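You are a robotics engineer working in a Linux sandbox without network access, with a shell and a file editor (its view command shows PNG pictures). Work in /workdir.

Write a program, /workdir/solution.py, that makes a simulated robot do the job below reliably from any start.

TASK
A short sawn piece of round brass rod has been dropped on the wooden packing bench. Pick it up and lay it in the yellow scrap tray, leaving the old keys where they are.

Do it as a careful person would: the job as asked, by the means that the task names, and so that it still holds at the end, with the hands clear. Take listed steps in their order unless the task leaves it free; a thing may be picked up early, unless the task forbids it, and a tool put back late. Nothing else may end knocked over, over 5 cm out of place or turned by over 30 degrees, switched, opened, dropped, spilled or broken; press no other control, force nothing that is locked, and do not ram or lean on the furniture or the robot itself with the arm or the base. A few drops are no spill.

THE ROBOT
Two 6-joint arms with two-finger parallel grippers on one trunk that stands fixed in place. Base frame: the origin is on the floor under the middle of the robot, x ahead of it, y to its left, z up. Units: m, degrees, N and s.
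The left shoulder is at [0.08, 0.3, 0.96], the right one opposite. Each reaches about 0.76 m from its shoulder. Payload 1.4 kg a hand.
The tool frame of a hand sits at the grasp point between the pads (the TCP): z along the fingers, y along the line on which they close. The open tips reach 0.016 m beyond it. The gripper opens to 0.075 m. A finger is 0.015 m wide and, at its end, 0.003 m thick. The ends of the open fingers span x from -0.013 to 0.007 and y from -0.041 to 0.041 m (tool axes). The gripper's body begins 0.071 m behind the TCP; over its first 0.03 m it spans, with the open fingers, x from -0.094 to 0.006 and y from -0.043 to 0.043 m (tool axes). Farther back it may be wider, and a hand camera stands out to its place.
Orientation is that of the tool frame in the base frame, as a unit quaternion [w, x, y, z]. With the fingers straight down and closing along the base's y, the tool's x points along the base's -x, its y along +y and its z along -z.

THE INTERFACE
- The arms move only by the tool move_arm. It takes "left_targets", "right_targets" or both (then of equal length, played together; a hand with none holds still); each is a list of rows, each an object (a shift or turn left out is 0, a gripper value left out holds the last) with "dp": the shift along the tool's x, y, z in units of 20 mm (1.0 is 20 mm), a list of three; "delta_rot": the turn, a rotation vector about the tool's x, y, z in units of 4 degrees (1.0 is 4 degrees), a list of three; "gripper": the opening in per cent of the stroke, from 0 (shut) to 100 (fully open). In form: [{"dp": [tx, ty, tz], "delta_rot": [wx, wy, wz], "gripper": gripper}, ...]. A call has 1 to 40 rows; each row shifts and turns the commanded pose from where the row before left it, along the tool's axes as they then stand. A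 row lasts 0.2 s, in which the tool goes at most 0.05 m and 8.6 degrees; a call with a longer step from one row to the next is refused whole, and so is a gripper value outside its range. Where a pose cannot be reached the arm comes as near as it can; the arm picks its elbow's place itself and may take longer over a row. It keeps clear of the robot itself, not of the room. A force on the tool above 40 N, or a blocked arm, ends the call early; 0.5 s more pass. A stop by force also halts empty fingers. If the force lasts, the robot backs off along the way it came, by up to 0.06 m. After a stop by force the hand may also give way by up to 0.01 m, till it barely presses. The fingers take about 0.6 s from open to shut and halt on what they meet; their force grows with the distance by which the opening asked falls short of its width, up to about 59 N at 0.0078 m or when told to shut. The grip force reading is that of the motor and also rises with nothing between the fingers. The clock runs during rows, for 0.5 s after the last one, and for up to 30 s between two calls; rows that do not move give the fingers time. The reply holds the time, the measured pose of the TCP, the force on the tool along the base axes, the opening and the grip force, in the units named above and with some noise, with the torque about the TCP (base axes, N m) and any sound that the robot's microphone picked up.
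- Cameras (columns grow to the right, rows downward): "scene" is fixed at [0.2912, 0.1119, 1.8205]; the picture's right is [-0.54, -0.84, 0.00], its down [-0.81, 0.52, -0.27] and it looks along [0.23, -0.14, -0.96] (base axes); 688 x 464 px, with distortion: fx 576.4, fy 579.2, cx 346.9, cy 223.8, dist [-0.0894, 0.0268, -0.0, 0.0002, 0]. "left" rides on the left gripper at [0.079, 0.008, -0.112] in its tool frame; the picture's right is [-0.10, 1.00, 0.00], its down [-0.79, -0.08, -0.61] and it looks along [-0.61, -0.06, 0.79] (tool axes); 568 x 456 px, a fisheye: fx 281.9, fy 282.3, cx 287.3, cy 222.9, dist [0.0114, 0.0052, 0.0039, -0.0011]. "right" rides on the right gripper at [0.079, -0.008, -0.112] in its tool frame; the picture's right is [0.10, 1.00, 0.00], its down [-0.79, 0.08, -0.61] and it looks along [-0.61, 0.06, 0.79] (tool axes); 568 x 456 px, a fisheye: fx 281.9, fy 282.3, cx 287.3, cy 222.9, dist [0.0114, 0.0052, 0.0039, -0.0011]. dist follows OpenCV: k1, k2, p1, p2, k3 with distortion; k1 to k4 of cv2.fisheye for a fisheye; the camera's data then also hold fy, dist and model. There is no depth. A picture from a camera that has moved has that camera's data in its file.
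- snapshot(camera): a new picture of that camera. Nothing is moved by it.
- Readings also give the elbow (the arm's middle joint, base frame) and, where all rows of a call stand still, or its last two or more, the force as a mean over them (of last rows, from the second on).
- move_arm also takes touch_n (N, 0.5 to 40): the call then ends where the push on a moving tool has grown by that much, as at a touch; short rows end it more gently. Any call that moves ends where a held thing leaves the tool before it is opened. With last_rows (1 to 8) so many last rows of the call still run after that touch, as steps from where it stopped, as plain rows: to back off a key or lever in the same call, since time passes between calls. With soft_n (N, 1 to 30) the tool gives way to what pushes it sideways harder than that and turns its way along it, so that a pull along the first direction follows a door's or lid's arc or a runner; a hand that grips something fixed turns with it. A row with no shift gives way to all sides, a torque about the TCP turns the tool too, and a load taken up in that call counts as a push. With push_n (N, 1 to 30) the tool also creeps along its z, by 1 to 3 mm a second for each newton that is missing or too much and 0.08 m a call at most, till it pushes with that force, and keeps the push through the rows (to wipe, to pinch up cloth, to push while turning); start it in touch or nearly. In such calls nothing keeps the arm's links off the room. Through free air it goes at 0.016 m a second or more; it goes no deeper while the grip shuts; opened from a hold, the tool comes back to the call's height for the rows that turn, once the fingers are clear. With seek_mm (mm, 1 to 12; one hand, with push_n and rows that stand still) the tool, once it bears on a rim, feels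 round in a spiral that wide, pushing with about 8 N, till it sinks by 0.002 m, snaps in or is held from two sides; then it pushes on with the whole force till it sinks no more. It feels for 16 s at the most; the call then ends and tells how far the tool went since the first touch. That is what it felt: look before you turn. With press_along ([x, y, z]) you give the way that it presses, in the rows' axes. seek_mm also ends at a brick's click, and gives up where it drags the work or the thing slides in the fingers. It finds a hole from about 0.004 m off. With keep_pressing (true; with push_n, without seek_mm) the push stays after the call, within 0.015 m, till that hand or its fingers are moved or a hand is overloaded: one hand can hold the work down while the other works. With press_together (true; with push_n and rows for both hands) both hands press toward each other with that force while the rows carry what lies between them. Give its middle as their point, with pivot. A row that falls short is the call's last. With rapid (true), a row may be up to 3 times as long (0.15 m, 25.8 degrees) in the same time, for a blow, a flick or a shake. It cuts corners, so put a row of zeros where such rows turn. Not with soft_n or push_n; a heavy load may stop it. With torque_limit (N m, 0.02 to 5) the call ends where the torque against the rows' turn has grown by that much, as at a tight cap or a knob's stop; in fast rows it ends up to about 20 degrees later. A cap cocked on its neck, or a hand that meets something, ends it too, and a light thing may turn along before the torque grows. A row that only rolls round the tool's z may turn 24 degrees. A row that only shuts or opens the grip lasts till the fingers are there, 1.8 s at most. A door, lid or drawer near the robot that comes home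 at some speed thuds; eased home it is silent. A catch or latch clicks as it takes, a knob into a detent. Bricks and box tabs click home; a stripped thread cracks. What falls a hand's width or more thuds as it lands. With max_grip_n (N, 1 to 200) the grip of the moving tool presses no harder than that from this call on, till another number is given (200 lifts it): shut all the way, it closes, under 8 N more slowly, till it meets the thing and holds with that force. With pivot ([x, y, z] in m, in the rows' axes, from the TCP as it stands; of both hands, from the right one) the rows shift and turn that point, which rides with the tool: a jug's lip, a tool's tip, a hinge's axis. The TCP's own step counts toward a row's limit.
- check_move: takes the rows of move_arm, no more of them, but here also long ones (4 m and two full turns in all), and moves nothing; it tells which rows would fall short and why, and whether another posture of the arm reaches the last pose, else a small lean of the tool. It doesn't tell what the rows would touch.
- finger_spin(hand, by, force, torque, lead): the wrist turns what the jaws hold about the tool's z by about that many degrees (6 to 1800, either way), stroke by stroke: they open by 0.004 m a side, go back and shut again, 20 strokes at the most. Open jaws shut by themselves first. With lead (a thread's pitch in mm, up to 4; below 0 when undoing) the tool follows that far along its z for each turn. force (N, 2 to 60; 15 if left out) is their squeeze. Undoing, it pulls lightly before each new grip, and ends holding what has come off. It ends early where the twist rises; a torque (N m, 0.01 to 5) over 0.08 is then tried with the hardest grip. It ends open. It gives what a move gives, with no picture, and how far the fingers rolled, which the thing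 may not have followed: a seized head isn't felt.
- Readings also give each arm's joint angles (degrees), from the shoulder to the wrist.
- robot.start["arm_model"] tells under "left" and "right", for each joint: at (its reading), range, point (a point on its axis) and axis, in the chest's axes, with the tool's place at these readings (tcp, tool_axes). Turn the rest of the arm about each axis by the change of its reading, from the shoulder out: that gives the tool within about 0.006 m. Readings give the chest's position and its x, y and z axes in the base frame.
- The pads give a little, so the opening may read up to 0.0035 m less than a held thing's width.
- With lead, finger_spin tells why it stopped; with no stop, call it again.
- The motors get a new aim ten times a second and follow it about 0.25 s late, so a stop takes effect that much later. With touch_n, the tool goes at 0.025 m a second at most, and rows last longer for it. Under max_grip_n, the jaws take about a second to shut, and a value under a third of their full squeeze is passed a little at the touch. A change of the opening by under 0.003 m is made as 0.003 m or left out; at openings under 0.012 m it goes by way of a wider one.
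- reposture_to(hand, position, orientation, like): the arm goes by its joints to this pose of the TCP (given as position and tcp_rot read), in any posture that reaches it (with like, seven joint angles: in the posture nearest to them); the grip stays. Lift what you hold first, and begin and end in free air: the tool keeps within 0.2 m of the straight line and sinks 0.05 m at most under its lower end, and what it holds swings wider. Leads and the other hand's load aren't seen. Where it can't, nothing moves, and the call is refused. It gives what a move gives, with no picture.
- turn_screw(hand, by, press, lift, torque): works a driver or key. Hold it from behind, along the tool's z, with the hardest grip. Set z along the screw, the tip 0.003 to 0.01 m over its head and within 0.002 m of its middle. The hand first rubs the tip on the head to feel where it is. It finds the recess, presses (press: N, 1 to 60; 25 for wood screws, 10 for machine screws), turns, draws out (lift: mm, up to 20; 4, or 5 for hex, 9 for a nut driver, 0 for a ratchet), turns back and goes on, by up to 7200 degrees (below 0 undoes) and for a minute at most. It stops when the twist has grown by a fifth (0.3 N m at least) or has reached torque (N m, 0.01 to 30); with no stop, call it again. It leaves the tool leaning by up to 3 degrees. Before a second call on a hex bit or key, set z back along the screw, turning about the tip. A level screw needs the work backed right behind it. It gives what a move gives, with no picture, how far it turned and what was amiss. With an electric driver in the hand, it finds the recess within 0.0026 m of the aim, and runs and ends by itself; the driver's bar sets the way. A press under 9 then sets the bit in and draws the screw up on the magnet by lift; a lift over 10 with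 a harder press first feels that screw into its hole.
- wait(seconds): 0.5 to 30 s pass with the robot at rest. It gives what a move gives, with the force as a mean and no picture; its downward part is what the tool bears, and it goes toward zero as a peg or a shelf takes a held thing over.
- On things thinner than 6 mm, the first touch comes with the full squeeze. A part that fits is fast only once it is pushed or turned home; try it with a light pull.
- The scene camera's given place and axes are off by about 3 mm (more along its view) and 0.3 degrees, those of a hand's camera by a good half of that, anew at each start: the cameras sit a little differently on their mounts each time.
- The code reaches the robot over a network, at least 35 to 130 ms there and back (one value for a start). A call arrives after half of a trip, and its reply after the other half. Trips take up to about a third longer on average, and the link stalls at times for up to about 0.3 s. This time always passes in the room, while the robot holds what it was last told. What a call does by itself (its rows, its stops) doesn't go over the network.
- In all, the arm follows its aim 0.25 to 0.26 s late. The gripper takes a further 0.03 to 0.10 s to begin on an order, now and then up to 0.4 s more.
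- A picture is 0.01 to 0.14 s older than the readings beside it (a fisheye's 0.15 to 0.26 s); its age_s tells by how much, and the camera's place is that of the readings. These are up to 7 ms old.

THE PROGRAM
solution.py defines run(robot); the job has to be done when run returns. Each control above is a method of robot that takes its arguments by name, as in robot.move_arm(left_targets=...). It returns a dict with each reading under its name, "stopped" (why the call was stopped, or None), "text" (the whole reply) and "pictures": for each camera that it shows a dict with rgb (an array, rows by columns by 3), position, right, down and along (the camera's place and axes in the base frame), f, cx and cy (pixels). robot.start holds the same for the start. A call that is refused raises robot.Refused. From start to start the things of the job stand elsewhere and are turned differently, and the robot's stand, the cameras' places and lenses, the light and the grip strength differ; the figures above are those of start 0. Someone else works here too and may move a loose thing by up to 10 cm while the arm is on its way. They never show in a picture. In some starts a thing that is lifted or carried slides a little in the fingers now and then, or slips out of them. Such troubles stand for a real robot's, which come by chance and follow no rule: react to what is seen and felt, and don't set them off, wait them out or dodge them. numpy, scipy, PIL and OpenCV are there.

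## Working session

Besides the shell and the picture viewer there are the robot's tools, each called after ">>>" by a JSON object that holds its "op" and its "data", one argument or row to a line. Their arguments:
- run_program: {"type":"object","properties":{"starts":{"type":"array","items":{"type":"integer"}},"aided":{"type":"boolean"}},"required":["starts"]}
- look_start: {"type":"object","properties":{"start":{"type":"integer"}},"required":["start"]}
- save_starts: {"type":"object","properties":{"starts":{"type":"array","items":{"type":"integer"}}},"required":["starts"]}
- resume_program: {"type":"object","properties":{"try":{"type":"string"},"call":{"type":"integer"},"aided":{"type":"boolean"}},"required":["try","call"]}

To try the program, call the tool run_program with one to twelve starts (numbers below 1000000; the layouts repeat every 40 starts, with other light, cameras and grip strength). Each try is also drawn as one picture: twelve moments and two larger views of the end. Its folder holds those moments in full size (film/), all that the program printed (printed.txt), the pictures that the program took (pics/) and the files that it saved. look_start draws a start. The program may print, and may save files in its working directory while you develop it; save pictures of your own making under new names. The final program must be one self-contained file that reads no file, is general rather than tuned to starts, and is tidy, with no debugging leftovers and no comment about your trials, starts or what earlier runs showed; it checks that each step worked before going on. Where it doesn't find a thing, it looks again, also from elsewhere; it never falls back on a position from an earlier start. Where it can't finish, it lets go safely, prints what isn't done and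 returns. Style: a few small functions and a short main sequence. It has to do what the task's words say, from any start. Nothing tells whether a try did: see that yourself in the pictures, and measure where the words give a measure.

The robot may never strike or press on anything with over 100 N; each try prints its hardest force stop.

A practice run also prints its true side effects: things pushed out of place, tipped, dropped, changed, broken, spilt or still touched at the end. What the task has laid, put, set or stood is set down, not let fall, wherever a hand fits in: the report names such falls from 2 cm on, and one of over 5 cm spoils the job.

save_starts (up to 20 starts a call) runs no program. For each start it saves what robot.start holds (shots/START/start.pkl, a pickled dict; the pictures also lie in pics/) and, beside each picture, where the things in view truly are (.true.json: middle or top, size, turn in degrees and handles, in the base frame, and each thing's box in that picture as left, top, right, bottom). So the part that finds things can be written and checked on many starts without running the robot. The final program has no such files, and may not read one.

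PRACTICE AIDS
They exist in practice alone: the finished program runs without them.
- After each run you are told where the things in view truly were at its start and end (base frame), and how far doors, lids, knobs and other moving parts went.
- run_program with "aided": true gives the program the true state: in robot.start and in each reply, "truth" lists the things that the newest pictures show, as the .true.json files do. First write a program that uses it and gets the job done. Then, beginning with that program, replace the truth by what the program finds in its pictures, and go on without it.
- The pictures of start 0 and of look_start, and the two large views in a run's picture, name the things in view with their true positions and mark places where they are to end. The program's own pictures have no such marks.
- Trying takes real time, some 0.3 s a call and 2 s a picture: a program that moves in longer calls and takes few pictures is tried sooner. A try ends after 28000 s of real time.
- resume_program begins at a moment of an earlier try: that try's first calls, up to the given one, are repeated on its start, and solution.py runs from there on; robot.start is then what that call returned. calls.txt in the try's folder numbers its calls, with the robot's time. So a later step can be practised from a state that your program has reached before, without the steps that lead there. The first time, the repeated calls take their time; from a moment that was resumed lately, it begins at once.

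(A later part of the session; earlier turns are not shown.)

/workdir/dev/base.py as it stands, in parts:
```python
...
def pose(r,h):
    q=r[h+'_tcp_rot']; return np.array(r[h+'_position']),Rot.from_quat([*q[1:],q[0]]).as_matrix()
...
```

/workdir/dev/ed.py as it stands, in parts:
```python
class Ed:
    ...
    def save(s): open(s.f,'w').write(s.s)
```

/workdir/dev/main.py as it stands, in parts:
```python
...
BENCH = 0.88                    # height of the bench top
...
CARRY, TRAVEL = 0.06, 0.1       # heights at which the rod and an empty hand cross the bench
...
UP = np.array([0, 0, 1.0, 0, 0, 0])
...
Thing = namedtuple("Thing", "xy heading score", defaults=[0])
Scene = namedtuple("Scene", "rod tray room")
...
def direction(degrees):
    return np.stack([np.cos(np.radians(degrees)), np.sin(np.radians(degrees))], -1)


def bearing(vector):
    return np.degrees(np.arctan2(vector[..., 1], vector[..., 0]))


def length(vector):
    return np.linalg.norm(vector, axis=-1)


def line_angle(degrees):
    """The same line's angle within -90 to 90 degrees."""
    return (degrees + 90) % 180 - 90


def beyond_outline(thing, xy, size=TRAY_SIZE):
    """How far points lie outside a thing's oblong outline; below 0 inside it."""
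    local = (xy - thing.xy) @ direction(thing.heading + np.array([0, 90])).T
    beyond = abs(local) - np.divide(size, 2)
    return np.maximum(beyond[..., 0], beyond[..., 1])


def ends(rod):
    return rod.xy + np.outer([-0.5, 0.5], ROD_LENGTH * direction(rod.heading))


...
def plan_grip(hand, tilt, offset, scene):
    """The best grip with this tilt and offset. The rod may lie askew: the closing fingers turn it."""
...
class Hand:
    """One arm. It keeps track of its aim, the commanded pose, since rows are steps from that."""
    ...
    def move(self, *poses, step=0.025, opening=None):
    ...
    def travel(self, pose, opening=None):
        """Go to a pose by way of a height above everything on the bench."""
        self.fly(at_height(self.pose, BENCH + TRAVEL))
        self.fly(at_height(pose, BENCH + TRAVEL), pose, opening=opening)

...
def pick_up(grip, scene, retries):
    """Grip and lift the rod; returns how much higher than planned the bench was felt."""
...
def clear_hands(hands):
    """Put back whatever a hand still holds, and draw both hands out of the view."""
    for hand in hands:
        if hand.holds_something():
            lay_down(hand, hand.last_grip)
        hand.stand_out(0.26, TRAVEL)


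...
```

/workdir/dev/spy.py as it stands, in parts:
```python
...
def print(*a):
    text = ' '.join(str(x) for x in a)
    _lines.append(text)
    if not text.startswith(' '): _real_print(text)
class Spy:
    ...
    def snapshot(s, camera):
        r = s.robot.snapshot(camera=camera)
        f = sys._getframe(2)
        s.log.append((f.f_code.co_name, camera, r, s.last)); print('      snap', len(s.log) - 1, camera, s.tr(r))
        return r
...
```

>>> {"op": "run_program", "data": {
  "starts": [1001,1004,1006,1007,1008,1012,1016,1019,1020,1022,1023,1075],
  "aided": true
}}

```text
start 1001: the program ran to its end; ended at 75 s after 40 calls; force stops 0; side effects: none; picture: runs/019_start1001/film.png
truly, at the start (base frame, m): plug follower middle [0.516, 0.151, 0.886], turned 31.0 degrees; brass scrap tray top [0.627, -0.089, 0.883], turned 96.0 degrees; shop rag middle [0.652, -0.451, 0.881], its own corners [[0.5, -0.335, 0.881], [0.533, -0.593, 0.881], [0.794, -0.563, 0.881], [0.762, -0.306, 0.883]], 100% lying open; brass scrap tray middle [0.627, -0.089, 0.895], turned 96.0 degrees; polishing cloth middle [0.6, 0.551, 0.881], its own corners [[0.448, 0.627, 0.881], [0.449, 0.623, 0.883], [0.749, 0.623, 0.883], [0.749, 0.624, 0.881]], 52% lying open; old key middle [0.77, -0.249, 0.881], turned -76.0 degrees; old key middle [0.82, -0.229, 0.881], turned -65.0 degrees; old key middle [0.832, 0.331, 0.881], turned -100.0 degrees
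truly, at the end (base frame, m): plug follower middle [0.656, -0.089, 0.889], turned 95.0 degrees; brass scrap tray top [0.627, -0.089, 0.883], turned 96.0 degrees; shop rag middle [0.652, -0.451, 0.881], its own corners [[0.5, -0.335, 0.881], [0.533, -0.593, 0.881], [0.794, -0.563, 0.881], [0.762, -0.306, 0.883]], 100% lying open; brass scrap tray middle [0.627, -0.089, 0.895], turned 96.0 degrees; polishing cloth middle [0.6, 0.551, 0.881], its own corners [[0.448, 0.627, 0.881], [0.449, 0.623, 0.883], [0.749, 0.623, 0.883], [0.749, 0.624, 0.881]], 52% lying open
Setback: the rod is not in the right hand.
Done: the rod lies in the yellow tray.

start 1004: the program ran to its end; ended at 68 s after 40 calls; force stops 0; side effects: none; picture: runs/019_start1004/film.png
truly, at the start (base frame, m): plug follower middle [0.507, 0.232, 0.886], turned -54.0 degrees; brass scrap tray top [0.562, 0.062, 0.883], turned 165.0 degrees; shop rag middle [0.652, -0.401, 0.881], its own corners [[0.5, -0.285, 0.881], [0.533, -0.543, 0.881], [0.794, -0.513, 0.881], [0.762, -0.256, 0.883]], 100% lying open; brass scrap tray middle [0.562, 0.062, 0.895], turned 165.0 degrees; old key middle [0.707, 0.381, 0.881], turned -100.0 degrees; polishing cloth middle [0.6, 0.601, 0.881], its own corners [[0.448, 0.677, 0.881], [0.449, 0.673, 0.883], [0.749, 0.673, 0.883], [0.749, 0.674, 0.881]], 52% lying open; old key middle [0.757, 0.401, 0.881], turned -108.0 degrees; old key middle [0.77, -0.199, 0.881], turned -76.0 degrees; old key middle [0.82, -0.179, 0.881], turned -65.0 degrees
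truly, at the end (base frame, m): plug follower middle [0.565, 0.067, 0.889], turned -6.0 degrees; brass scrap tray top [0.562, 0.062, 0.883], turned 165.0 degrees; brass scrap tray middle [0.562, 0.062, 0.895], turned 165.0 degrees; shop rag middle [0.652, -0.401, 0.881], its own corners [[0.5, -0.285, 0.881], [0.533, -0.543, 0.881], [0.794, -0.513, 0.881], [0.762, -0.256, 0.883]], 100% lying open; old key middle [0.707, 0.381, 0.881], turned -100.0 degrees; polishing cloth middle [0.6, 0.601, 0.881], its own corners [[0.448, 0.677, 0.881], [0.449, 0.673, 0.883], [0.749, 0.673, 0.883], [0.749, 0.674, 0.881]], 52% lying open
Setback: the rod is not in the left hand.
Done: the rod lies in the yellow tray.

start 1006: the program ran to its end; ended at 49 s after 28 calls; force stops 0; side effects: none; picture: runs/019_start1006/film.png
truly, at the start (base frame, m): plug follower middle [0.529, 0.04, 0.886], turned -46.0 degrees; brass scrap tray top [0.545, -0.192, 0.883], turned 83.0 degrees; brass scrap tray middle [0.545, -0.192, 0.895], turned 83.0 degrees; polishing cloth middle [0.6, 0.501, 0.881], its own corners [[0.448, 0.577, 0.881], [0.449, 0.573, 0.883], [0.749, 0.573, 0.883], [0.749, 0.574, 0.881]], 52% lying open; shop rag middle [0.652, -0.501, 0.881], its own corners [[0.5, -0.385, 0.881], [0.533, -0.643, 0.881], [0.794, -0.613, 0.881], [0.762, -0.356, 0.883]], 100% lying open; old key middle [0.77, -0.299, 0.881], turned -76.0 degrees; old key middle [0.77, 0.222, 0.881], turned -100.0 degrees; old key middle [0.82, -0.279, 0.881], turned -65.0 degrees; old key middle [0.82, 0.242, 0.881], turned -108.0 degrees
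truly, at the end (base frame, m): plug follower middle [0.556, -0.199, 0.889], turned 73.0 degrees; brass scrap tray top [0.545, -0.192, 0.883], turned 83.0 degrees; brass scrap tray middle [0.545, -0.192, 0.895], turned 83.0 degrees; polishing cloth middle [0.6, 0.501, 0.881], its own corners [[0.448, 0.577, 0.881], [0.449, 0.573, 0.883], [0.749, 0.573, 0.883], [0.749, 0.574, 0.881]], 52% lying open; shop rag middle [0.652, -0.501, 0.881], its own corners [[0.5, -0.385, 0.881], [0.533, -0.643, 0.881], [0.794, -0.613, 0.881], [0.762, -0.356, 0.883]], 100% lying open
Done: the rod lies in the yellow tray.

start 1007: the program ran to its end; ended at 48 s after 28 calls; force stops 0; side effects: none; picture: runs/019_start1007/film.png
truly, at the start (base frame, m): plug follower middle [0.701, 0.157, 0.886], turned 156.0 degrees; brass scrap tray top [0.62, -0.082, 0.883], turned -42.0 degrees; shop rag middle [0.652, -0.451, 0.881], its own corners [[0.5, -0.335, 0.881], [0.533, -0.593, 0.881], [0.794, -0.563, 0.881], [0.762, -0.306, 0.883]], 100% lying open; brass scrap tray middle [0.62, -0.082, 0.895], turned -42.0 degrees; polishing cloth middle [0.6, 0.551, 0.881], its own corners [[0.448, 0.627, 0.881], [0.449, 0.623, 0.883], [0.749, 0.623, 0.883], [0.749, 0.624, 0.881]], 52% lying open; old key middle [0.77, -0.249, 0.881], turned -76.0 degrees; old key middle [0.82, -0.229, 0.881], turned -65.0 degrees; old key middle [0.83, 0.331, 0.881], turned -100.0 degrees
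truly, at the end (base frame, m): plug follower middle [0.614, -0.088, 0.889], turned 137.0 degrees; brass scrap tray top [0.623, -0.084, 0.883], turned -42.0 degrees; shop rag middle [0.652, -0.451, 0.881], its own corners [[0.5, -0.335, 0.881], [0.533, -0.593, 0.881], [0.794, -0.563, 0.881], [0.762, -0.306, 0.883]], 100% lying open; brass scrap tray middle [0.623, -0.084, 0.895], turned -42.0 degrees; polishing cloth middle [0.6, 0.551, 0.881], its own corners [[0.448, 0.627, 0.881], [0.449, 0.623, 0.883], [0.749, 0.623, 0.883], [0.749, 0.624, 0.881]], 52% lying open
Done: the rod lies in the yellow tray.

start 1008: the program ran to its end; ended at 50 s after 30 calls; force stops 0; side effects: none; picture: runs/019_start1008/film.png
truly, at the start (base frame, m): plug follower middle [0.625, 0.103, 0.886], turned -170.0 degrees; brass scrap tray top [0.591, -0.023, 0.883], turned -97.0 degrees; polishing cloth middle [0.6, 0.501, 0.881], its own corners [[0.448, 0.577, 0.881], [0.449, 0.573, 0.883], [0.749, 0.573, 0.883], [0.749, 0.574, 0.881]], 52% lying open; shop rag middle [0.652, -0.501, 0.881], its own corners [[0.5, -0.385, 0.881], [0.533, -0.643, 0.881], [0.794, -0.613, 0.881], [0.762, -0.356, 0.883]], 100% lying open; brass scrap tray middle [0.591, -0.023, 0.895], turned -97.0 degrees; old key middle [0.77, -0.299, 0.881], turned -76.0 degrees; old key middle [0.82, -0.279, 0.881], turned -65.0 degrees; old key middle [0.818, 0.281, 0.881], turned -100.0 degrees
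truly, at the end (base frame, m): plug follower middle [0.624, -0.024, 0.889], turned 82.0 degrees; brass scrap tray top [0.589, -0.023, 0.883], turned -97.0 degrees; polishing cloth middle [0.6, 0.501, 0.881], its own corners [[0.448, 0.577, 0.881], [0.449, 0.573, 0.883], [0.749, 0.573, 0.883], [0.749, 0.574, 0.881]], 52% lying open; brass scrap tray middle [0.589, -0.023, 0.895], turned -97.0 degrees; shop rag middle [0.652, -0.501, 0.881], its own corners [[0.5, -0.385, 0.881], [0.533, -0.643, 0.881], [0.794, -0.613, 0.881], [0.762, -0.356, 0.883]], 100% lying open
RESYNC left 29.2
RESYNC left 42.8
Done: the rod lies in the yellow tray.

start 1012: the program ran to its end; ended at 48 s after 27 calls; force stops 0; side effects: none; picture: runs/019_start1012/film.png
truly, at the start (base frame, m): plug follower middle [0.635, 0.178, 0.886], turned -20.0 degrees; brass scrap tray top [0.521, 0.054, 0.883], turned -104.0 degrees; brass scrap tray middle [0.521, 0.054, 0.895], turned -104.0 degrees; shop rag middle [0.652, -0.451, 0.881], its own corners [[0.5, -0.335, 0.881], [0.533, -0.593, 0.881], [0.794, -0.563, 0.881], [0.762, -0.306, 0.883]], 100% lying open; old key middle [0.717, 0.331, 0.881], turned -100.0 degrees; polishing cloth middle [0.6, 0.551, 0.881], its own corners [[0.448, 0.627, 0.881], [0.449, 0.623, 0.883], [0.749, 0.623, 0.883], [0.749, 0.624, 0.881]], 52% lying open; old key middle [0.767, 0.351, 0.881], turned -108.0 degrees; old key middle [0.77, -0.249, 0.881], turned -76.0 degrees; old key middle [0.82, -0.229, 0.881], turned -65.0 degrees
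truly, at the end (base frame, m): plug follower middle [0.532, 0.051, 0.889], turned -114.0 degrees; brass scrap tray top [0.517, 0.055, 0.883], turned -104.0 degrees; brass scrap tray middle [0.517, 0.055, 0.895], turned -104.0 degrees; shop rag middle [0.652, -0.451, 0.881], its own corners [[0.5, -0.335, 0.881], [0.533, -0.593, 0.881], [0.794, -0.563, 0.881], [0.762, -0.306, 0.883]], 100% lying open; polishing cloth middle [0.6, 0.551, 0.881], its own corners [[0.448, 0.627, 0.881], [0.449, 0.623, 0.883], [0.749, 0.623, 0.883], [0.749, 0.624, 0.881]], 52% lying open; old key middle [0.717, 0.331, 0.881], turned -100.0 degrees
Done: the rod lies in the yellow tray.

start 1016: the program ran to its end; ended at 75 s after 40 calls; force stops 0; side effects: none; picture: runs/019_start1016/film.png
truly, at the start (base frame, m): plug follower middle [0.49, 0.07, 0.886], turned -9.0 degrees; brass scrap tray top [0.569, -0.168, 0.883], turned 116.0 degrees; brass scrap tray middle [0.569, -0.168, 0.895], turned 116.0 degrees; polishing cloth middle [0.6, 0.501, 0.881], its own corners [[0.448, 0.577, 0.881], [0.449, 0.573, 0.883], [0.749, 0.573, 0.883], [0.749, 0.574, 0.881]], 52% lying open; shop rag middle [0.652, -0.501, 0.881], its own corners [[0.5, -0.385, 0.881], [0.533, -0.643, 0.881], [0.794, -0.613, 0.881], [0.762, -0.356, 0.883]], 100% lying open; old key middle [0.77, -0.299, 0.881], turned -76.0 degrees; old key middle [0.77, 0.334, 0.881], turned -100.0 degrees; old key middle [0.82, -0.279, 0.881], turned -65.0 degrees; old key middle [0.82, 0.354, 0.881], turned -108.0 degrees
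truly, at the end (base frame, m): plug follower middle [0.567, -0.167, 0.889], turned -52.0 degrees; brass scrap tray top [0.569, -0.168, 0.883], turned 116.0 degrees; brass scrap tray middle [0.569, -0.168, 0.895], turned 116.0 degrees; polishing cloth middle [0.6, 0.501, 0.881], its own corners [[0.448, 0.577, 0.881], [0.449, 0.573, 0.883], [0.749, 0.573, 0.883], [0.749, 0.574, 0.881]], 52% lying open; shop rag middle [0.652, -0.501, 0.881], its own corners [[0.5, -0.385, 0.881], [0.533, -0.643, 0.881], [0.794, -0.613, 0.881], [0.762, -0.356, 0.883]], 100% lying open
Setback: a move of the right arm ended early (stopped in row 7 (right hand): the held thing left the tool; the commanded pose is now the measured one).
Done: the rod lies in the yellow tray.

start 1019: the program ran to its end; ended at 46 s after 27 calls; force stops 0; side effects: none; picture: runs/019_start1019/film.png
truly, at the start (base frame, m): plug follower middle [0.518, 0.089, 0.886], turned 92.0 degrees; brass scrap tray top [0.644, -0.008, 0.883], turned -145.0 degrees; shop rag middle [0.652, -0.451, 0.881], its own corners [[0.5, -0.335, 0.881], [0.533, -0.593, 0.881], [0.794, -0.563, 0.881], [0.762, -0.306, 0.883]], 100% lying open; old key middle [0.711, 0.331, 0.881], turned -100.0 degrees; polishing cloth middle [0.6, 0.551, 0.881], its own corners [[0.448, 0.627, 0.881], [0.449, 0.623, 0.883], [0.749, 0.623, 0.883], [0.749, 0.624, 0.881]], 52% lying open; old key middle [0.761, 0.351, 0.881], turned -108.0 degrees; old key middle [0.77, -0.249, 0.881], turned -76.0 degrees; brass scrap tray middle [0.644, -0.008, 0.895], turned -145.0 degrees; old key middle [0.82, -0.229, 0.881], turned -65.0 degrees
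truly, at the end (base frame, m): plug follower middle [0.646, -0.006, 0.889], turned 49.0 degrees; brass scrap tray top [0.646, -0.005, 0.883], turned -146.0 degrees; shop rag middle [0.652, -0.451, 0.881], its own corners [[0.5, -0.335, 0.881], [0.533, -0.593, 0.881], [0.794, -0.563, 0.881], [0.762, -0.306, 0.883]], 100% lying open; polishing cloth middle [0.6, 0.551, 0.881], its own corners [[0.448, 0.627, 0.881], [0.449, 0.623, 0.883], [0.749, 0.623, 0.883], [0.749, 0.624, 0.881]], 52% lying open; old key middle [0.711, 0.331, 0.881], turned -100.0 degrees; brass scrap tray middle [0.646, -0.005, 0.895], turned -146.0 degrees
Done: the rod lies in the yellow tray.

start 1020: the program ran to its end; ended at 51 s after 28 calls; force stops 0; side effects: none; picture: runs/019_start1020/film.png
truly, at the start (base frame, m): plug follower middle [0.486, 0.156, 0.886], turned -128.0 degrees; brass scrap tray top [0.521, 0.011, 0.883], turned -119.0 degrees; shop rag middle [0.652, -0.401, 0.881], its own corners [[0.5, -0.285, 0.881], [0.533, -0.543, 0.881], [0.794, -0.513, 0.881], [0.762, -0.256, 0.883]], 100% lying open; brass scrap tray middle [0.521, 0.011, 0.895], turned -119.0 degrees; polishing cloth middle [0.6, 0.601, 0.881], its own corners [[0.448, 0.677, 0.881], [0.449, 0.673, 0.883], [0.749, 0.673, 0.883], [0.749, 0.674, 0.881]], 52% lying open; old key middle [0.77, 0.338, 0.881], turned -100.0 degrees; old key middle [0.77, -0.199, 0.881], turned -76.0 degrees; old key middle [0.82, 0.358, 0.881], turned -108.0 degrees; old key middle [0.82, -0.179, 0.881], turned -65.0 degrees
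truly, at the end (base frame, m): plug follower middle [0.529, 0.013, 0.889], turned 70.0 degrees; brass scrap tray top [0.521, 0.01, 0.883], turned -119.0 degrees; shop rag middle [0.652, -0.401, 0.881], its own corners [[0.5, -0.285, 0.881], [0.533, -0.543, 0.881], [0.794, -0.513, 0.881], [0.762, -0.256, 0.883]], 100% lying open; brass scrap tray middle [0.521, 0.01, 0.895], turned -119.0 degrees; polishing cloth middle [0.6, 0.601, 0.881], its own corners [[0.448, 0.677, 0.881], [0.449, 0.673, 0.883], [0.749, 0.673, 0.883], [0.749, 0.674, 0.881]], 52% lying open
Done: the rod lies in the yellow tray.

start 1022: the program ran to its end; ended at 46 s after 28 calls; force stops 0; side effects: none; picture: runs/019_start1022/film.png
truly, at the start (base frame, m): plug follower middle [0.494, 0.076, 0.886], turned -69.0 degrees; brass scrap tray top [0.567, -0.063, 0.883], turned 78.0 degrees; brass scrap tray middle [0.567, -0.063, 0.895], turned 78.0 degrees; shop rag middle [0.652, -0.451, 0.881], its own corners [[0.5, -0.335, 0.881], [0.533, -0.593, 0.881], [0.794, -0.563, 0.881], [0.762, -0.306, 0.883]], 100% lying open; polishing cloth middle [0.6, 0.551, 0.881], its own corners [[0.448, 0.627, 0.881], [0.449, 0.623, 0.883], [0.749, 0.623, 0.883], [0.749, 0.624, 0.881]], 52% lying open; old key middle [0.77, -0.249, 0.881], turned -76.0 degrees; old key middle [0.77, 0.252, 0.881], turned -100.0 degrees; old key middle [0.82, 0.272, 0.881], turned -108.0 degrees; old key middle [0.82, -0.229, 0.881], turned -65.0 degrees
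truly, at the end (base frame, m): plug follower middle [0.569, -0.058, 0.889], turned -114.0 degrees; brass scrap tray top [0.57, -0.064, 0.883], turned 78.0 degrees; brass scrap tray middle [0.57, -0.064, 0.895], turned 78.0 degrees; shop rag middle [0.652, -0.451, 0.881], its own corners [[0.5, -0.335, 0.881], [0.533, -0.593, 0.881], [0.794, -0.563, 0.881], [0.762, -0.306, 0.883]], 100% lying open; polishing cloth middle [0.6, 0.551, 0.881], its own corners [[0.448, 0.627, 0.881], [0.449, 0.623, 0.883], [0.749, 0.623, 0.883], [0.749, 0.624, 0.881]], 52% lying open
Done: the rod lies in the yellow tray.

start 1023: the program ran to its end; ended at 49 s after 28 calls; force stops 0; side effects: none; picture: runs/019_start1023/film.png
truly, at the start (base frame, m): plug follower middle [0.645, 0.305, 0.886], turned -81.0 degrees; brass scrap tray top [0.569, 0.014, 0.883], turned -120.0 degrees; shop rag middle [0.652, -0.401, 0.881], its own corners [[0.5, -0.285, 0.881], [0.533, -0.543, 0.881], [0.794, -0.513, 0.881], [0.762, -0.256, 0.883]], 100% lying open; brass scrap tray middle [0.569, 0.014, 0.895], turned -120.0 degrees; polishing cloth middle [0.6, 0.601, 0.881], its own corners [[0.448, 0.677, 0.881], [0.449, 0.673, 0.883], [0.749, 0.673, 0.883], [0.749, 0.674, 0.881]], 52% lying open; old key middle [0.77, -0.199, 0.881], turned -76.0 degrees; old key middle [0.822, 0.381, 0.881], turned -100.0 degrees; old key middle [0.82, -0.179, 0.881], turned -65.0 degrees
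truly, at the end (base frame, m): plug follower middle [0.595, 0.011, 0.889], turned 68.0 degrees; brass scrap tray top [0.569, 0.014, 0.883], turned -120.0 degrees; shop rag middle [0.652, -0.401, 0.881], its own corners [[0.5, -0.285, 0.881], [0.533, -0.543, 0.881], [0.794, -0.513, 0.881], [0.762, -0.256, 0.883]], 100% lying open; brass scrap tray middle [0.569, 0.014, 0.895], turned -120.0 degrees; polishing cloth middle [0.6, 0.601, 0.881], its own corners [[0.448, 0.677, 0.881], [0.449, 0.673, 0.883], [0.749, 0.673, 0.883], [0.749, 0.674, 0.881]], 52% lying open
Done: the rod lies in the yellow tray.

start 1075: the program ran to its end; ended at 48 s after 28 calls; force stops 0; side effects: none; picture: runs/019_start1075/film.png
truly, at the start (base frame, m): plug follower middle [0.543, 0.111, 0.886], turned -15.0 degrees; brass scrap tray top [0.63, -0.096, 0.883], turned 133.0 degrees; brass scrap tray middle [0.63, -0.096, 0.895], turned 133.0 degrees; shop rag middle [0.702, -0.401, 0.881], its own corners [[0.55, -0.285, 0.881], [0.583, -0.543, 0.881], [0.844, -0.513, 0.881], [0.812, -0.256, 0.883]], 100% lying open; old key middle [0.75, 0.381, 0.881], turned -100.0 degrees; polishing cloth middle [0.65, 0.601, 0.881], its own corners [[0.498, 0.677, 0.881], [0.499, 0.673, 0.883], [0.799, 0.673, 0.883], [0.799, 0.674, 0.881]], 52% lying open; old key middle [0.8, 0.401, 0.881], turned -108.0 degrees; old key middle [0.82, -0.199, 0.881], turned -76.0 degrees
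truly, at the end (base frame, m): plug follower middle [0.641, -0.087, 0.889], turned -41.0 degrees; brass scrap tray top [0.63, -0.096, 0.883], turned 133.0 degrees; brass scrap tray middle [0.63, -0.096, 0.895], turned 133.0 degrees; shop rag middle [0.702, -0.401, 0.881], its own corners [[0.55, -0.285, 0.881], [0.583, -0.543, 0.881], [0.844, -0.513, 0.881], [0.812, -0.256, 0.883]], 100% lying open
Done: the rod lies in the yellow tray.
```

```bash
cd /workdir && cut -c1-190 runs/019_start1008/log.txt | sed -n 5,60p; echo; cut -c1-190 runs/019_start1001/log.txt | sed -n 5,22p;  echo; cut -c1-190 runs/019_start1004/log.txt | sed -n 5,22p
```

```text
      snap 0 scene  ROD [0.625, 0.103, 0.886] y-170.0 t0
   survey Thing(xy=array([0.625, 0.112]), heading=10, score=np.float32(0.10082268)) Thing(xy=array([ 0.594, -0.016]), heading=84, score=0)
   grip left 3.3 [  0.6182   0.1157   0.8971 -28.4045  35.       0.    ] 0 0.07
   9.3 l travel.0.5       [0.3217, 0.3, 0.9799] e[ 2.  0. -0.] F[ 3. -1.  1.] w0.0749 g0  ROD [0.625, 0.103, 0.886] y-170.0 t0
  13.3 l travel.0.7       [0.6117, 0.1203, 0.9527] e[-2.  3.  6.] F[-4.  1.  0.] w0.0699 g0  ROD [0.625, 0.103, 0.886] y-170.0 t0
      snap 1 left  ROD [0.625, 0.103, 0.886] y-170.0 t0
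   sideways [-0.0055 -0.0092  0.      0.      0.      0.    ] 0.15300588 [  0.6182   0.1157   0.8971 -28.4045  35.       0.    ]
      snap 2 scene  ROD [0.625, 0.103, 0.886] y-170.0 t0
  16.5 l pick_up.0.3      [0.6104, 0.1085, 0.9463] e[-2.  2.  4.] F[-13.   4.  -3.] w0.0699 g0  ROD [0.625, 0.103, 0.886] y-170.0 t0
  17.6 l sink.1.5         [0.6108, 0.1078, 0.9067] e[ -2.   1. -10.] F[ 9. -2.  1.] w0.0699 g0  ROD [0.625, 0.103, 0.886] y-170.0 t0
  19.2 l sink.0.3         [0.612, 0.1078, 0.8977] e[-1.  1. 13.] F[ 7. -1.  6.] w0.0699 g0  ROD [0.625, 0.103, 0.886] y-170.0 t0
  20.2 l sink.0.9         [0.6119, 0.1074, 0.8969] e[-1.  1. 21.] F[2. 1. 8.] w0.0699 g0  ROD [0.625, 0.103, 0.886] y-170.0 t0
  23.0 l shut.2.6         [0.6167, 0.1032, 0.8964] e[ 4. -3. 21.] F[-5.  2.  3.] w0.0112 g56  ROD [0.629, 0.099, 0.886] y148.0 t1
  25.6 l lift.1.0         [0.6022, 0.1095, 0.956] e[-4.  1. -0.] F[-11.   4.  -3.] w0.0112 g56  ROD [0.614, 0.106, 0.945] y148.0 t4
   lay 2.4223625149130976 [  0.6075  -0.0068   0.8991 -96.      35.      30.    ] felt -0.0007214677630812405 rod [ 0.6075 -0.0068] Thing(xy=array([ 0.594, -0.016]), heading=84, score=0)
  29.2 l carry.2.4        [0.6057, -0.0013, 0.9432] e[ -2.   5. -15.] F[-6.  3. -3.] w0.0112 g55  ROD [0.612, -0.013, 0.933] y83.0 t30
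RESYNC left 29.2
  30.2 l carry.0.5        [0.6075, -0.0068, 0.9543] e[ 0. -0. -4.] F[ 0.  1. -3.] w0.0112 g56  ROD [0.614, -0.019, 0.944] y83.0 t32
      snap 3 scene  ROD [0.614, -0.019, 0.944] y83.0 t32
   tray Thing(xy=array([ 0.592, -0.016]), heading=84, score=0) 0.5034935088157654
  33.4 l lay_down.0.3     [0.6075, -0.0069, 0.9548] e[ 0. -0. -4.] F[ 3.  0. -2.] w0.0112 g57  ROD [0.614, -0.019, 0.944] y83.0 t32
  35.0 l sink.0.1         [0.6092, -0.0085, 0.9205] e[ 2. -2.  2.] F[ 8. -3.  0.] w0.0112 g56  ROD [0.615, -0.02, 0.91] y83.0 t32
  36.1 l sink.0.6         [0.6104, -0.0096, 0.9056] e[ 3. -3.  7.] F[ 5. -2.  1.] w0.0112 g56  ROD [0.616, -0.021, 0.896] y83.0 t33
  37.3 l sink.2.6         [0.6158, -0.0126, 0.9018] e[ 8. -6. 18.] F[ 7. -3.  2.] w0.0112 g56  ROD [0.622, -0.024, 0.893] y83.0 t35
  38.1 l sink.3.3         [0.6168, -0.0133, 0.9014] e[ 9. -7. 22.] F[ 6. -2.  1.] w0.0112 g56  ROD [0.623, -0.025, 0.893] y83.0 t35
   height 0.0030438417301765774
  39.0 l let_go.2.0       [0.6135, -0.011, 0.9026] e[ 6. -4.  7.] F[-1. -0. -2.] w0.0112 g56  ROD [0.62, -0.023, 0.893] y83.0 t34
  40.2 l let_go.2.8       [0.6156, -0.0127, 0.9069] e[ 8. -6. 12.] F[ 3. -1. -2.] w0.0281 g0  ROD [0.624, -0.024, 0.889] y82.0 t0 TRAY [0.589, -0.023] y-97.0
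  42.8 l lift.2.2         [0.6091, -0.0079, 0.9854] e[ 2. -1. 18.] F[-5.  2. -1.] w0.0281 g0  ROD [0.624, -0.024, 0.889] y82.0 t0
RESYNC left 42.8
  43.8 l lift.1.2         [0.6074, -0.0092, 0.9761] e[-0. -2.  9.] F[-1.  1.  2.] w0.0281 g0  ROD [0.624, -0.024, 0.889] y82.0 t0
  44.5 l travel.0.4       [0.6029, -0.0062, 0.975] e[-1. -1. -5.] F[-6.  2. -2.] w0.0281 g0  ROD [0.624, -0.024, 0.889] y82.0 t0
  49.9 l travel.1.0       [0.3229, 0.2978, 0.9737] e[ 3. -2. -6.] F[ 4. -1.  1.] w0.0281 g0  ROD [0.624, -0.024, 0.889] y82.0 t0
      snap 4 scene  ROD [0.624, -0.024, 0.889] y82.0 t0
   survey Thing(xy=array([ 0.6203, -0.0241]), heading=85, score=np.float32(0.06664319)) Thing(xy=array([ 0.592, -0.016]), heading=84, score=0)
Done: the rod lies in the yellow tray.

      snap 0 scene  ROD [0.516, 0.151, 0.886] y31.0 t0
   survey Thing(xy=array([0.5151, 0.1566]), heading=30, score=np.float32(0.15072621)) Thing(xy=array([ 0.628, -0.086]), heading=96, score=0)
   grip right 2.4 [ 0.4961  0.1487  0.8982 30.0992 40.     12.    ] 0.01 0.07
  10.1 r travel.0.7       [0.3209, -0.3027, 0.9774] e[ 1. -1. -3.] F[3. 1. 1.] w0.0751 g0  ROD [0.516, 0.151, 0.886] y31.0 t0
  14.9 r travel.0.6       [0.4866, 0.1389, 0.9619] e[-1. -1.  6.] F[4. 2. 3.] w0.0699 g0  ROD [0.516, 0.151, 0.886] y31.0 t0
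      snap 1 right  ROD [0.516, 0.151, 0.886] y31.0 t0
   sideways [ 0.0021 -0.003   0.      0.      0.      0.    ] 0.15982391 [ 0.4961  0.1487  0.9054 30.0992 40.     12.    ]
      snap 2 scene  ROD [0.516, 0.151, 0.886] y31.0 t0
  18.0 r pick_up.0.7      [0.4893, 0.1382, 0.9574] e[-2. -1.  7.] F[-7. -6. -2.] w0.0699 g0  ROD [0.516, 0.151, 0.886] y31.0 t0
  19.2 r sink.0.9         [0.497, 0.1459, 0.9351] e[-1.  0. 10.] F[0. 2. 2.] w0.0699 g0  ROD [0.491, 0.075, 0.886] y32.0 t0
  20.4 r sink.0.4         [0.497, 0.1455, 0.9164] e[-1. -0.  3.] F[3. 3. 1.] w0.0699 g0  ROD [0.491, 0.075, 0.886] y32.0 t0
  21.6 r sink.0.7         [0.4973, 0.1459, 0.9076] e[-1.  0. 13.] F[5. 6. 7.] w0.0699 g0  ROD [0.491, 0.075, 0.886] y32.0 t0
  22.5 r sink.1.3         [0.4972, 0.1459, 0.9072] e[-1.  0. 22.] F[2. 4. 7.] w0.0699 g0  ROD [0.491, 0.075, 0.886] y32.0 t0
  26.5 r shut.2.3         [0.501, 0.1472, 0.8998] e[ 3.  2. 19.] F[2. 3. 7.] w0.0000 g36  ROD [0.491, 0.075, 0.886] y32.0 t0
Setback: the rod is not in the right hand.
  27.9 r travel.1.0       [0.4819, 0.1288, 0.9676] e[ -0.  -1. -12.] F[ 0.  0. -2.] w0.0000 g36  ROD [0.491, 0.075, 0.886] y32.0 t0
  32.7 r travel.0.3       [0.3213, -0.3009, 0.9768] e[ 1.  1. -3.] F[4. 0. 2.] w0.0000 g36  ROD [0.491, 0.075, 0.886] y32.0 t0
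      snap 3 scene  ROD [0.491, 0.075, 0.886] y32.0 t0

      snap 0 scene  ROD [0.507, 0.232, 0.886] y-54.0 t0
   survey Thing(xy=array([0.5029, 0.2323]), heading=125, score=np.float32(0.14689101)) Thing(xy=array([0.558, 0.064]), heading=165, score=0)
   grip left 0.0 [  0.4991   0.2376   0.8974 -53.6943  30.       0.    ] 0 0.07
   9.9 l travel.0.6       [0.3199, 0.3, 0.9791] e[-0. -1. -1.] F[3. 1. 1.] w0.0750 g0  ROD [0.507, 0.232, 0.886] y-54.0 t0
  13.2 l travel.0.7       [0.4999, 0.236, 0.9529] e[ 1. -2.  6.] F[ 2. -0.  3.] w0.0700 g0  ROD [0.554, 0.235, 0.886] y-54.0 t1
      snap 1 left  ROD [0.557, 0.235, 0.886] y-54.0 t1
   sideways [0.0185 0.0123 0.     0.     0.     0.    ] 0.116360724 [  0.4991   0.2376   0.8974 -53.6943  30.       0.    ]
      snap 2 scene  ROD [0.579, 0.237, 0.886] y-54.0 t1
  16.4 l pick_up.0.5      [0.5142, 0.2485, 0.9414] e[-3. -1. -1.] F[-7. -1. -2.] w0.0700 g0  ROD [0.588, 0.237, 0.886] y-54.0 t0
  17.6 l sink.0.7         [0.5178, 0.2485, 0.9245] e[ 0. -1.  7.] F[4. 0. 2.] w0.0700 g0  ROD [0.588, 0.237, 0.886] y-54.0 t0
  18.8 l sink.0.7         [0.5184, 0.249, 0.9084] e[ 1. -1.  6.] F[ 4. -1.  2.] w0.0700 g0  ROD [0.588, 0.237, 0.886] y-54.0 t0
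  19.9 l sink.0.8         [0.5187, 0.2489, 0.8981] e[ 1. -1. 12.] F[ 2. -0.  6.] w0.0697 g0  ROD [0.588, 0.237, 0.886] y-54.0 t0
  20.9 l sink.1.3         [0.5187, 0.2488, 0.897] e[ 1. -1. 21.] F[0. 0. 9.] w0.0697 g0  ROD [0.588, 0.237, 0.886] y-54.0 t0
  24.3 l shut.2.4         [0.523, 0.2488, 0.8969] e[ 5. -1. 21.] F[-1.  0.  6.] w0.0000 g44  ROD [0.588, 0.237, 0.886] y-54.0 t0
Setback: the rod is not in the left hand.
  25.9 l travel.0.3       [0.5176, 0.2494, 0.9798] e[ 0. -0. -0.] F[-10.   1.  -4.] w0.0000 g44  ROD [0.588, 0.237, 0.886] y-54.0 t0
  29.1 l travel.0.5       [0.3231, 0.2997, 0.9786] e[ 3. -1. -1.] F[ 4. -1.  2.] w0.0000 g43  ROD [0.588, 0.237, 0.886] y-54.0 t0
      snap 3 scene  ROD [0.588, 0.237, 0.886] y-54.0 t0
```

```bash
cd /workdir && python3 - <<'E'
import sys; sys.path.insert(0,'dev'); from ed import Ed; e=Ed()
e.rep("> 0.016 or length(turn) > 2.5","> 0.021 or length(turn) > 3.5")
e.save()
E
cat > dev/e7.py <<'E'


def truth_of(r, name):
    return [t for t in r['truth'] if t['name'] == name and 'centre' in t]
def line_up(hand, pose, opening, scene, retries):
    hand.travel(pose + 0.05 * UP, opening=opening)
    return 0
def run(robot):
    hands = [Hand(robot, "left"), Hand(robot, "right")]
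    rng = np.random.default_rng(int(robot.start['left_position'][0] * 1e4))
    rod = tray = None
    for k in range(14):
        try:
            clear_hands(hands)
            r = robot.snapshot(camera='scene')
            T, R = truth_of(r, 'brass scrap tray'), truth_of(r, 'plug follower')
            if T: tray = Thing(np.array(T[0]['centre'][:2]), T[0]['yaw'])
            if R: rod = Thing(np.array(R[0]['centre'][:2]), R[0]['yaw'])
            print('STATE', k, R and (R[0]['centre'][2], R[0]['foot_top_z']), 'beyond', np.round(beyond_outline(tray, np.vstack([ends(rod), rod.xy])) * 1e3), 'rel', round(line_angle(rod.heading - tray.heading)), 'tray', tray.xy, tray.heading)
            scene = Scene(rod, tray, lambda xy: np.where(xy[..., 0] > 0.43, 1.0, 0))
            grips = [plan_grip(hand, tilt, offset, scene) for hand in hands for tilt in (0, 10, 20, 30, 35, 40, 45) for offset in (0, 0.01, 0.02, 0.03)]
            grip = min(grips, key=lambda g: g.cost)
            print('   grip', grip[2:], grip.cost)
            if grip.cost == np.inf:
                print('no grip'); break
            hand = grip.hand
            pick_up(grip, scene, 0)
            while True:
                xy = tray.xy + rng.uniform(-0.13, 0.13, 2)
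                if -0.03 < beyond_outline(tray, xy) < 0.03 and length(xy - hand.shoulder) < 0.63 and xy[0] > 0.5: break
            heading = bearing(xy - hand.shoulder) + rng.uniform(-35, 35)
            hand.move(np.array([*xy - grip.offset * direction(heading), BENCH + 0.016 + CARRY, heading, max(grip.pose[4], 35), 0]))
            hand.move(hand.pose, hand.pose, hand.pose, opening=0.04)
            print('   dropped at', xy, beyond_outline(tray, xy))
        except Setback as s:
            print('Setback', s)
E
cat dev/main.py dev/e7.py dev/spy.py > solution.py
```

```text
(no output)
```

>>> {"op": "run_program", "data": {
  "starts": [1012,1034,1020,1022],
  "aided": true
}}

```text
start 1012: the program ran to its end; ended at 445 s after 193 calls; force stops 0; side effects: sort gold was pushed out of place; picture: runs/020_start1012/film.png
truly, at the start (base frame, m): plug follower middle [0.635, 0.178, 0.886], turned -20.0 degrees; brass scrap tray top [0.521, 0.054, 0.883], turned -104.0 degrees; brass scrap tray middle [0.521, 0.054, 0.895], turned -104.0 degrees; shop rag middle [0.652, -0.451, 0.881], its own corners [[0.5, -0.335, 0.881], [0.533, -0.593, 0.881], [0.794, -0.563, 0.881], [0.762, -0.306, 0.883]], 100% lying open; old key middle [0.717, 0.331, 0.881], turned -100.0 degrees; polishing cloth middle [0.6, 0.551, 0.881], its own corners [[0.448, 0.627, 0.881], [0.449, 0.623, 0.883], [0.749, 0.623, 0.883], [0.749, 0.624, 0.881]], 52% lying open; old key middle [0.767, 0.351, 0.881], turned -108.0 degrees; old key middle [0.77, -0.249, 0.881], turned -76.0 degrees; old key middle [0.82, -0.229, 0.881], turned -65.0 degrees
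truly, at the end (base frame, m): plug follower middle [0.552, 0.006, 0.889], turned 27.0 degrees; brass scrap tray top [0.571, 0.027, 0.883], turned 13.0 degrees; brass scrap tray middle [0.571, 0.027, 0.895], turned 13.0 degrees; old key middle [0.77, -0.249, 0.881], turned -76.0 degrees; nickel scrap tray middle [0.87, -0.06, 0.895], turned -90.0 degrees; old key middle [0.82, -0.229, 0.881], turned -65.0 degrees; polishing cloth middle [0.6, 0.551, 0.881], its own corners [[0.448, 0.627, 0.881], [0.449, 0.623, 0.883], [0.749, 0.623, 0.883], [0.749, 0.624, 0.881]], 52% lying open; old key middle [0.717, 0.331, 0.881], turned -100.0 degrees; shop rag middle [0.654, -0.437, 0.881], its own corners [[0.513, -0.318, 0.881], [0.53, -0.571, 0.881], [0.792, -0.554, 0.881], [0.764, -0.295, 0.883]], 99% lying open; old key middle [0.767, 0.351, 0.881], turned -108.0 degrees
STATE 0 (0.886, [0.88, 0.893]) beyond [77. 69. 73.] rel 84 tray [0.521 0.054] -104.0
STATE 1 (0.886, [0.88, 0.893]) beyond [20. 16. 16.] rel -90 tray [0.521 0.052] -103.0
STATE 2 (0.886, [0.88, 0.893]) beyond [24. 25. 20.] rel -84 tray [ 0.486 -0.092] -135.0
STATE 3 (0.886, [0.88, 0.893]) beyond [18.  7.  8.] rel 88 tray [ 0.487 -0.149] -125.0
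STATE 4 (0.886, [0.88, 0.893]) beyond [31. 39. 35.] rel -84 tray [ 0.581 -0.21 ] -82.0
STATE 5 (0.886, [0.88, 0.893]) beyond [34. 58. 46.] rel -72 tray [ 0.582 -0.313] -80.0
STATE 6 (0.89, [0.883, 0.897]) beyond [ -6. -25. -20.] rel 8 tray [ 0.581 -0.313] -80.0
STATE 7 (0.891, [0.884, 0.898]) beyond [ -5. -12. -11.] rel 1 tray [ 0.637 -0.286] 23.0
STATE 8 (0.889, [0.883, 0.896]) beyond [ -6. -31. -24.] rel 11 tray [ 0.595 -0.184] 3.0
SHORT run.3.7 row 1 (row 1: the arm can't take that pose from this posture; short by 0.0 m and 3.0 degrees)
STATE 9 (0.889, [0.883, 0.896]) beyond [ -8. -18. -18.] rel 0 tray [ 0.539 -0.065] 38.0
RESYNC right 289.8
STATE 10 (0.889, [0.883, 0.896]) beyond [ -8. -11. -12.] rel -2 tray [ 0.578 -0.069] 39.0
STATE 11 (0.889, [0.883, 0.896]) beyond [ -9. -12. -12.] rel 0 tray [ 0.633 -0.096] -7.0
STATE 12 (0.889, [0.883, 0.896]) beyond [-11. -14. -22.] rel -11 tray [ 0.602 -0.048] 0.0
STATE 13 (0.889, [0.883, 0.896]) beyond [-11. -14. -13.] rel 1 tray [ 0.538 -0.076] 2.0

start 1034: the program ran to its end; ended at 264 s after 165 calls; force stops 0; side effects: plug follower on the floor; picture: runs/020_start1034/film.png
truly, at the start (base frame, m): plug follower middle [0.571, 0.271, 0.886], turned 128.0 degrees; brass scrap tray top [0.587, 0.035, 0.883], turned 145.0 degrees; shop rag middle [0.652, -0.401, 0.881], its own corners [[0.5, -0.285, 0.881], [0.533, -0.543, 0.881], [0.794, -0.513, 0.881], [0.762, -0.256, 0.883]], 100% lying open; brass scrap tray middle [0.587, 0.035, 0.895], turned 145.0 degrees; polishing cloth middle [0.6, 0.601, 0.881], its own corners [[0.448, 0.677, 0.881], [0.449, 0.673, 0.883], [0.749, 0.673, 0.883], [0.749, 0.674, 0.881]], 52% lying open; old key middle [0.77, -0.199, 0.881], turned -76.0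 degrees; old key middle [0.82, -0.179, 0.881], turned -65.0 degrees; old key middle [0.836, 0.381, 0.881], turned -100.0 degrees
truly, at the end (base frame, m): plug follower middle [0.33, 0.053, 0.006], turned -42.0 degrees; brass scrap tray top [0.586, 0.029, 0.883], turned 148.0 degrees; brass scrap tray middle [0.586, 0.029, 0.895], turned 148.0 degrees; shop rag middle [0.652, -0.401, 0.881], its own corners [[0.5, -0.285, 0.881], [0.533, -0.543, 0.881], [0.794, -0.513, 0.881], [0.762, -0.256, 0.883]], 100% lying open
STATE 0 (0.886, [0.88, 0.893]) beyond [117. 141. 129.] rel -17 tray [0.587 0.035] 145.0
Setback a move of the left arm ended early (stopped in row 5 (left hand): the held thing left the tool; the commanded pose is now the measured one)
STATE 1 (0.886, [0.88, 0.893]) beyond [115. 139. 127.] rel -18 tray [0.587 0.035] 145.0
Setback the rod is not in the left hand
STATE 2 (0.886, [0.88, 0.893]) beyond [136. 161. 148.] rel -18 tray [0.587 0.035] 145.0
Setback a move of the left arm ended early (stopped in row 10 (left hand): the held thing left the tool; the commanded pose is now the measured one)
STATE 3 (0.886, [0.88, 0.893]) beyond [148. 218. 183.] rel -62 tray [0.587 0.035] 145.0
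Setback a move of the left arm ended early (stopped in row 6 (left hand): the held thing left the tool; the commanded pose is now the measured one)
STATE 4 (0.886, [0.88, 0.893]) beyond [144. 222. 183.] rel 77 tray [0.587 0.035] 145.0
Setback a move of the left arm ended early (stopped in row 9 (left hand): the held thing left the tool; the commanded pose is now the measured one)
STATE 5 (0.886, [0.88, 0.893]) beyond [50. 20. 12.] rel 12 tray [0.586 0.029] 148.0
STATE 6 (0.886, [0.88, 0.893]) beyond [50. 21. 35.] rel 21 tray [0.586 0.029] 148.0
STATE 7 (0.006, [0.0, 0.013]) beyond [194. 115. 155.] rel -10 tray [0.586 0.029] 148.0
Setback the rod is not in the left hand
STATE 8 (0.006, [0.0, 0.013]) beyond [194. 115. 155.] rel -10 tray [0.586 0.029] 148.0
Setback the rod is not in the left hand
STATE 9 (0.006, [0.0, 0.013]) beyond [194. 115. 155.] rel -10 tray [0.586 0.029] 148.0
Setback the rod is not in the left hand
STATE 10 (0.006, [0.0, 0.013]) beyond [194. 115. 155.] rel -10 tray [0.586 0.029] 148.0
Setback the rod is not in the left hand
STATE 11 (0.006, [0.0, 0.013]) beyond [194. 115. 155.] rel -10 tray [0.586 0.029] 148.0
Setback the rod is not in the left hand
STATE 12 (0.006, [0.0, 0.013]) beyond [194. 115. 155.] rel -10 tray [0.586 0.029] 148.0
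Setback the rod is not in the left hand
STATE 13 (0.006, [0.0, 0.013]) beyond [194. 115. 155.] rel -10 tray [0.586 0.029] 148.0
Setback the rod is not in the left hand

start 1020: the program ran to its end; ended at 357 s after 186 calls; force stops 0; side effects: sort gold was pushed out of place; sort gold was dropped, not set down; picture: runs/020_start1020/film.png
truly, at the start (base frame, m): plug follower middle [0.486, 0.156, 0.886], turned -128.0 degrees; brass scrap tray top [0.521, 0.011, 0.883], turned -119.0 degrees; shop rag middle [0.652, -0.401, 0.881], its own corners [[0.5, -0.285, 0.881], [0.533, -0.543, 0.881], [0.794, -0.513, 0.881], [0.762, -0.256, 0.883]], 100% lying open; brass scrap tray middle [0.521, 0.011, 0.895], turned -119.0 degrees; polishing cloth middle [0.6, 0.601, 0.881], its own corners [[0.448, 0.677, 0.881], [0.449, 0.673, 0.883], [0.749, 0.673, 0.883], [0.749, 0.674, 0.881]], 52% lying open; old key middle [0.77, 0.338, 0.881], turned -100.0 degrees; old key middle [0.77, -0.199, 0.881], turned -76.0 degrees; old key middle [0.82, 0.358, 0.881], turned -108.0 degrees; old key middle [0.82, -0.179, 0.881], turned -65.0 degrees
truly, at the end (base frame, m): plug follower middle [0.519, 0.087, 0.886], turned -20.0 degrees; brass scrap tray top [0.291, 0.468, 0.003], turned -3.0 degrees; shop rag middle [0.652, -0.401, 0.881], its own corners [[0.5, -0.285, 0.881], [0.533, -0.543, 0.881], [0.794, -0.513, 0.881], [0.762, -0.256, 0.883]], 100% lying open; nickel scrap tray middle [0.87, -0.01, 0.895], turned -90.0 degrees; old key middle [0.77, -0.199, 0.881], turned -76.0 degrees; old key middle [0.77, 0.338, 0.881], turned -100.0 degrees; old key middle [0.82, -0.179, 0.881], turned -65.0 degrees; old key middle [0.82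, 0.358, 0.881], turned -108.0 degrees
STATE 0 (0.886, [0.88, 0.893]) beyond [74. 52. 46.] rel -9 tray [0.521 0.011] -119.0
STATE 1 (0.886, [0.88, 0.893]) beyond [22. 66. 29.] rel -67 tray [0.521 0.011] -120.0
STATE 2 (0.889, [0.883, 0.896]) beyond [-47.  -7. -36.] rel 17 tray [0.521 0.011] -120.0
STATE 3 (0.886, [0.88, 0.893]) beyond [36. 16. 26.] rel 76 tray [ 0.54  -0.004] -99.0
STATE 4 (0.886, [0.88, 0.893]) beyond [12.  9. 10.] rel 88 tray [0.506 0.035] -134.0
STATE 5 (0.886, [0.88, 0.893]) beyond [12. 21. 16.] rel -83 tray [0.476 0.067] -132.0
STATE 6 (0.886, [0.88, 0.893]) beyond [12. 32. 22.] rel -75 tray [0.464 0.078] -116.0
STATE 7 (0.886, [0.88, 0.893]) beyond [30. 60. 45.] rel -68 tray [0.464 0.078] -116.0
STATE 8 (0.886, [0.88, 0.893]) beyond [-9. 31. -3.] rel -82 tray [0.464 0.078] -116.0
STATE 9 (0.886, [0.88, 0.893]) beyond [-3. 56. 26.] rel -43 tray [0.464 0.078] -116.0
STATE 10 (0.886, [0.88, 0.893]) beyond [-19.  61.  21.] rel 87 tray [0.464 0.078] -116.0
STATE 11 (0.886, [0.88, 0.893]) beyond [-24.  55.  16.] rel 83 tray [0.464 0.078] -116.0
STATE 12 (0.886, [0.88, 0.893]) beyond [-23.  26.  -8.] rel 58 tray [0.464 0.078] -116.0
STATE 13 (0.886, [0.88, 0.893]) beyond [ 3. 20. -5.] rel 78 tray [0.464 0.078] -116.0

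start 1022: the program ran to its end; ended at 435 s after 185 calls; force stops 0; side effects: sort gold was pushed out of place; rag red was pushed out of place; rag red is still touched; picture: runs/020_start1022/film.png
truly, at the start (base frame, m): plug follower middle [0.494, 0.076, 0.886], turned -69.0 degrees; brass scrap tray top [0.567, -0.063, 0.883], turned 78.0 degrees; brass scrap tray middle [0.567, -0.063, 0.895], turned 78.0 degrees; shop rag middle [0.652, -0.451, 0.881], its own corners [[0.5, -0.335, 0.881], [0.533, -0.593, 0.881], [0.794, -0.563, 0.881], [0.762, -0.306, 0.883]], 100% lying open; polishing cloth middle [0.6, 0.551, 0.881], its own corners [[0.448, 0.627, 0.881], [0.449, 0.623, 0.883], [0.749, 0.623, 0.883], [0.749, 0.624, 0.881]], 52% lying open; old key middle [0.77, -0.249, 0.881], turned -76.0 degrees; old key middle [0.77, 0.252, 0.881], turned -100.0 degrees; old key middle [0.82, 0.272, 0.881], turned -108.0 degrees; old key middle [0.82, -0.229, 0.881], turned -65.0 degrees
truly, at the end (base frame, m): plug follower middle [0.543, -0.486, 0.895], turned 0.0 degrees; brass scrap tray top [0.536, -0.545, 0.886], turned 85.0 degrees; shop rag middle [0.562, -0.461, 0.892], its own corners [[0.555, -0.413, 0.881], [0.473, -0.571, 0.881], [0.67, -0.425, 0.881], [0.552, -0.391, 0.881]], 35% lying open; brass scrap tray middle [0.536, -0.545, 0.898], turned 85.0 degrees; old key middle [0.77, -0.249, 0.881], turned -76.0 degrees; old key middle [0.82, -0.229, 0.881], turned -65.0 degrees; polishing cloth middle [0.6, 0.551, 0.881], its own corners [[0.448, 0.627, 0.881], [0.449, 0.623, 0.883], [0.749, 0.623, 0.883], [0.749, 0.624, 0.881]], 52% lying open; sponge middle [0.95, -0.57, 0.896]
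STATE 0 (0.886, [0.88, 0.893]) beyond [79. 24. 46.] rel 33 tray [ 0.567 -0.063] 78.0
STATE 1 (0.886, [0.88, 0.893]) beyond [33. 25. 29.] rel 84 tray [ 0.567 -0.063] 78.0
STATE 2 (0.886, [0.88, 0.893]) beyond [7. 7. 7.] rel -90 tray [ 0.491 -0.09 ] 58.0
STATE 3 (0.886, [0.88, 0.893]) beyond [27. 57. 42.] rel -68 tray [ 0.586 -0.127] 95.0
STATE 4 (0.886, [0.88, 0.893]) beyond [15. 14. 14.] rel 89 tray [ 0.615 -0.202] 82.0
STATE 5 (0.886, [0.88, 0.893]) beyond [33. 60. 46.] rel -70 tray [ 0.602 -0.379] 85.0
STATE 6 (0.891, [0.884, 0.897]) beyond [-24.  -9. -23.] rel -75 tray [ 0.602 -0.378] 86.0
STATE 7 (0.89, [0.883, 0.897]) beyond [-11.  -8. -11.] rel -90 tray [ 0.632 -0.35 ] 87.0
STATE 8 (0.89, [0.883, 0.896]) beyond [-13. -10. -12.] rel -88 tray [ 0.642 -0.323] 98.0
STATE 9 (0.891, [0.884, 0.897]) beyond [-11. -10. -10.] rel -89 tray [ 0.604 -0.38 ] 115.0
STATE 10 (0.89, [0.884, 0.897]) beyond [-10. -10. -10.] rel -90 tray [ 0.621 -0.483] 89.0
STATE 11 (0.891, [0.885, 0.898]) beyond [-10. -10. -10.] rel -90 tray [ 0.533 -0.581] 57.0
STATE 12 (0.891, [0.885, 0.898]) beyond [-12.  -9. -11.] rel -88 tray [ 0.524 -0.586] 67.0
STATE 13 (0.897, [0.89, 0.904]) beyond [-11. -11. -11.] rel -90 tray [ 0.547 -0.551] 52.0
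```

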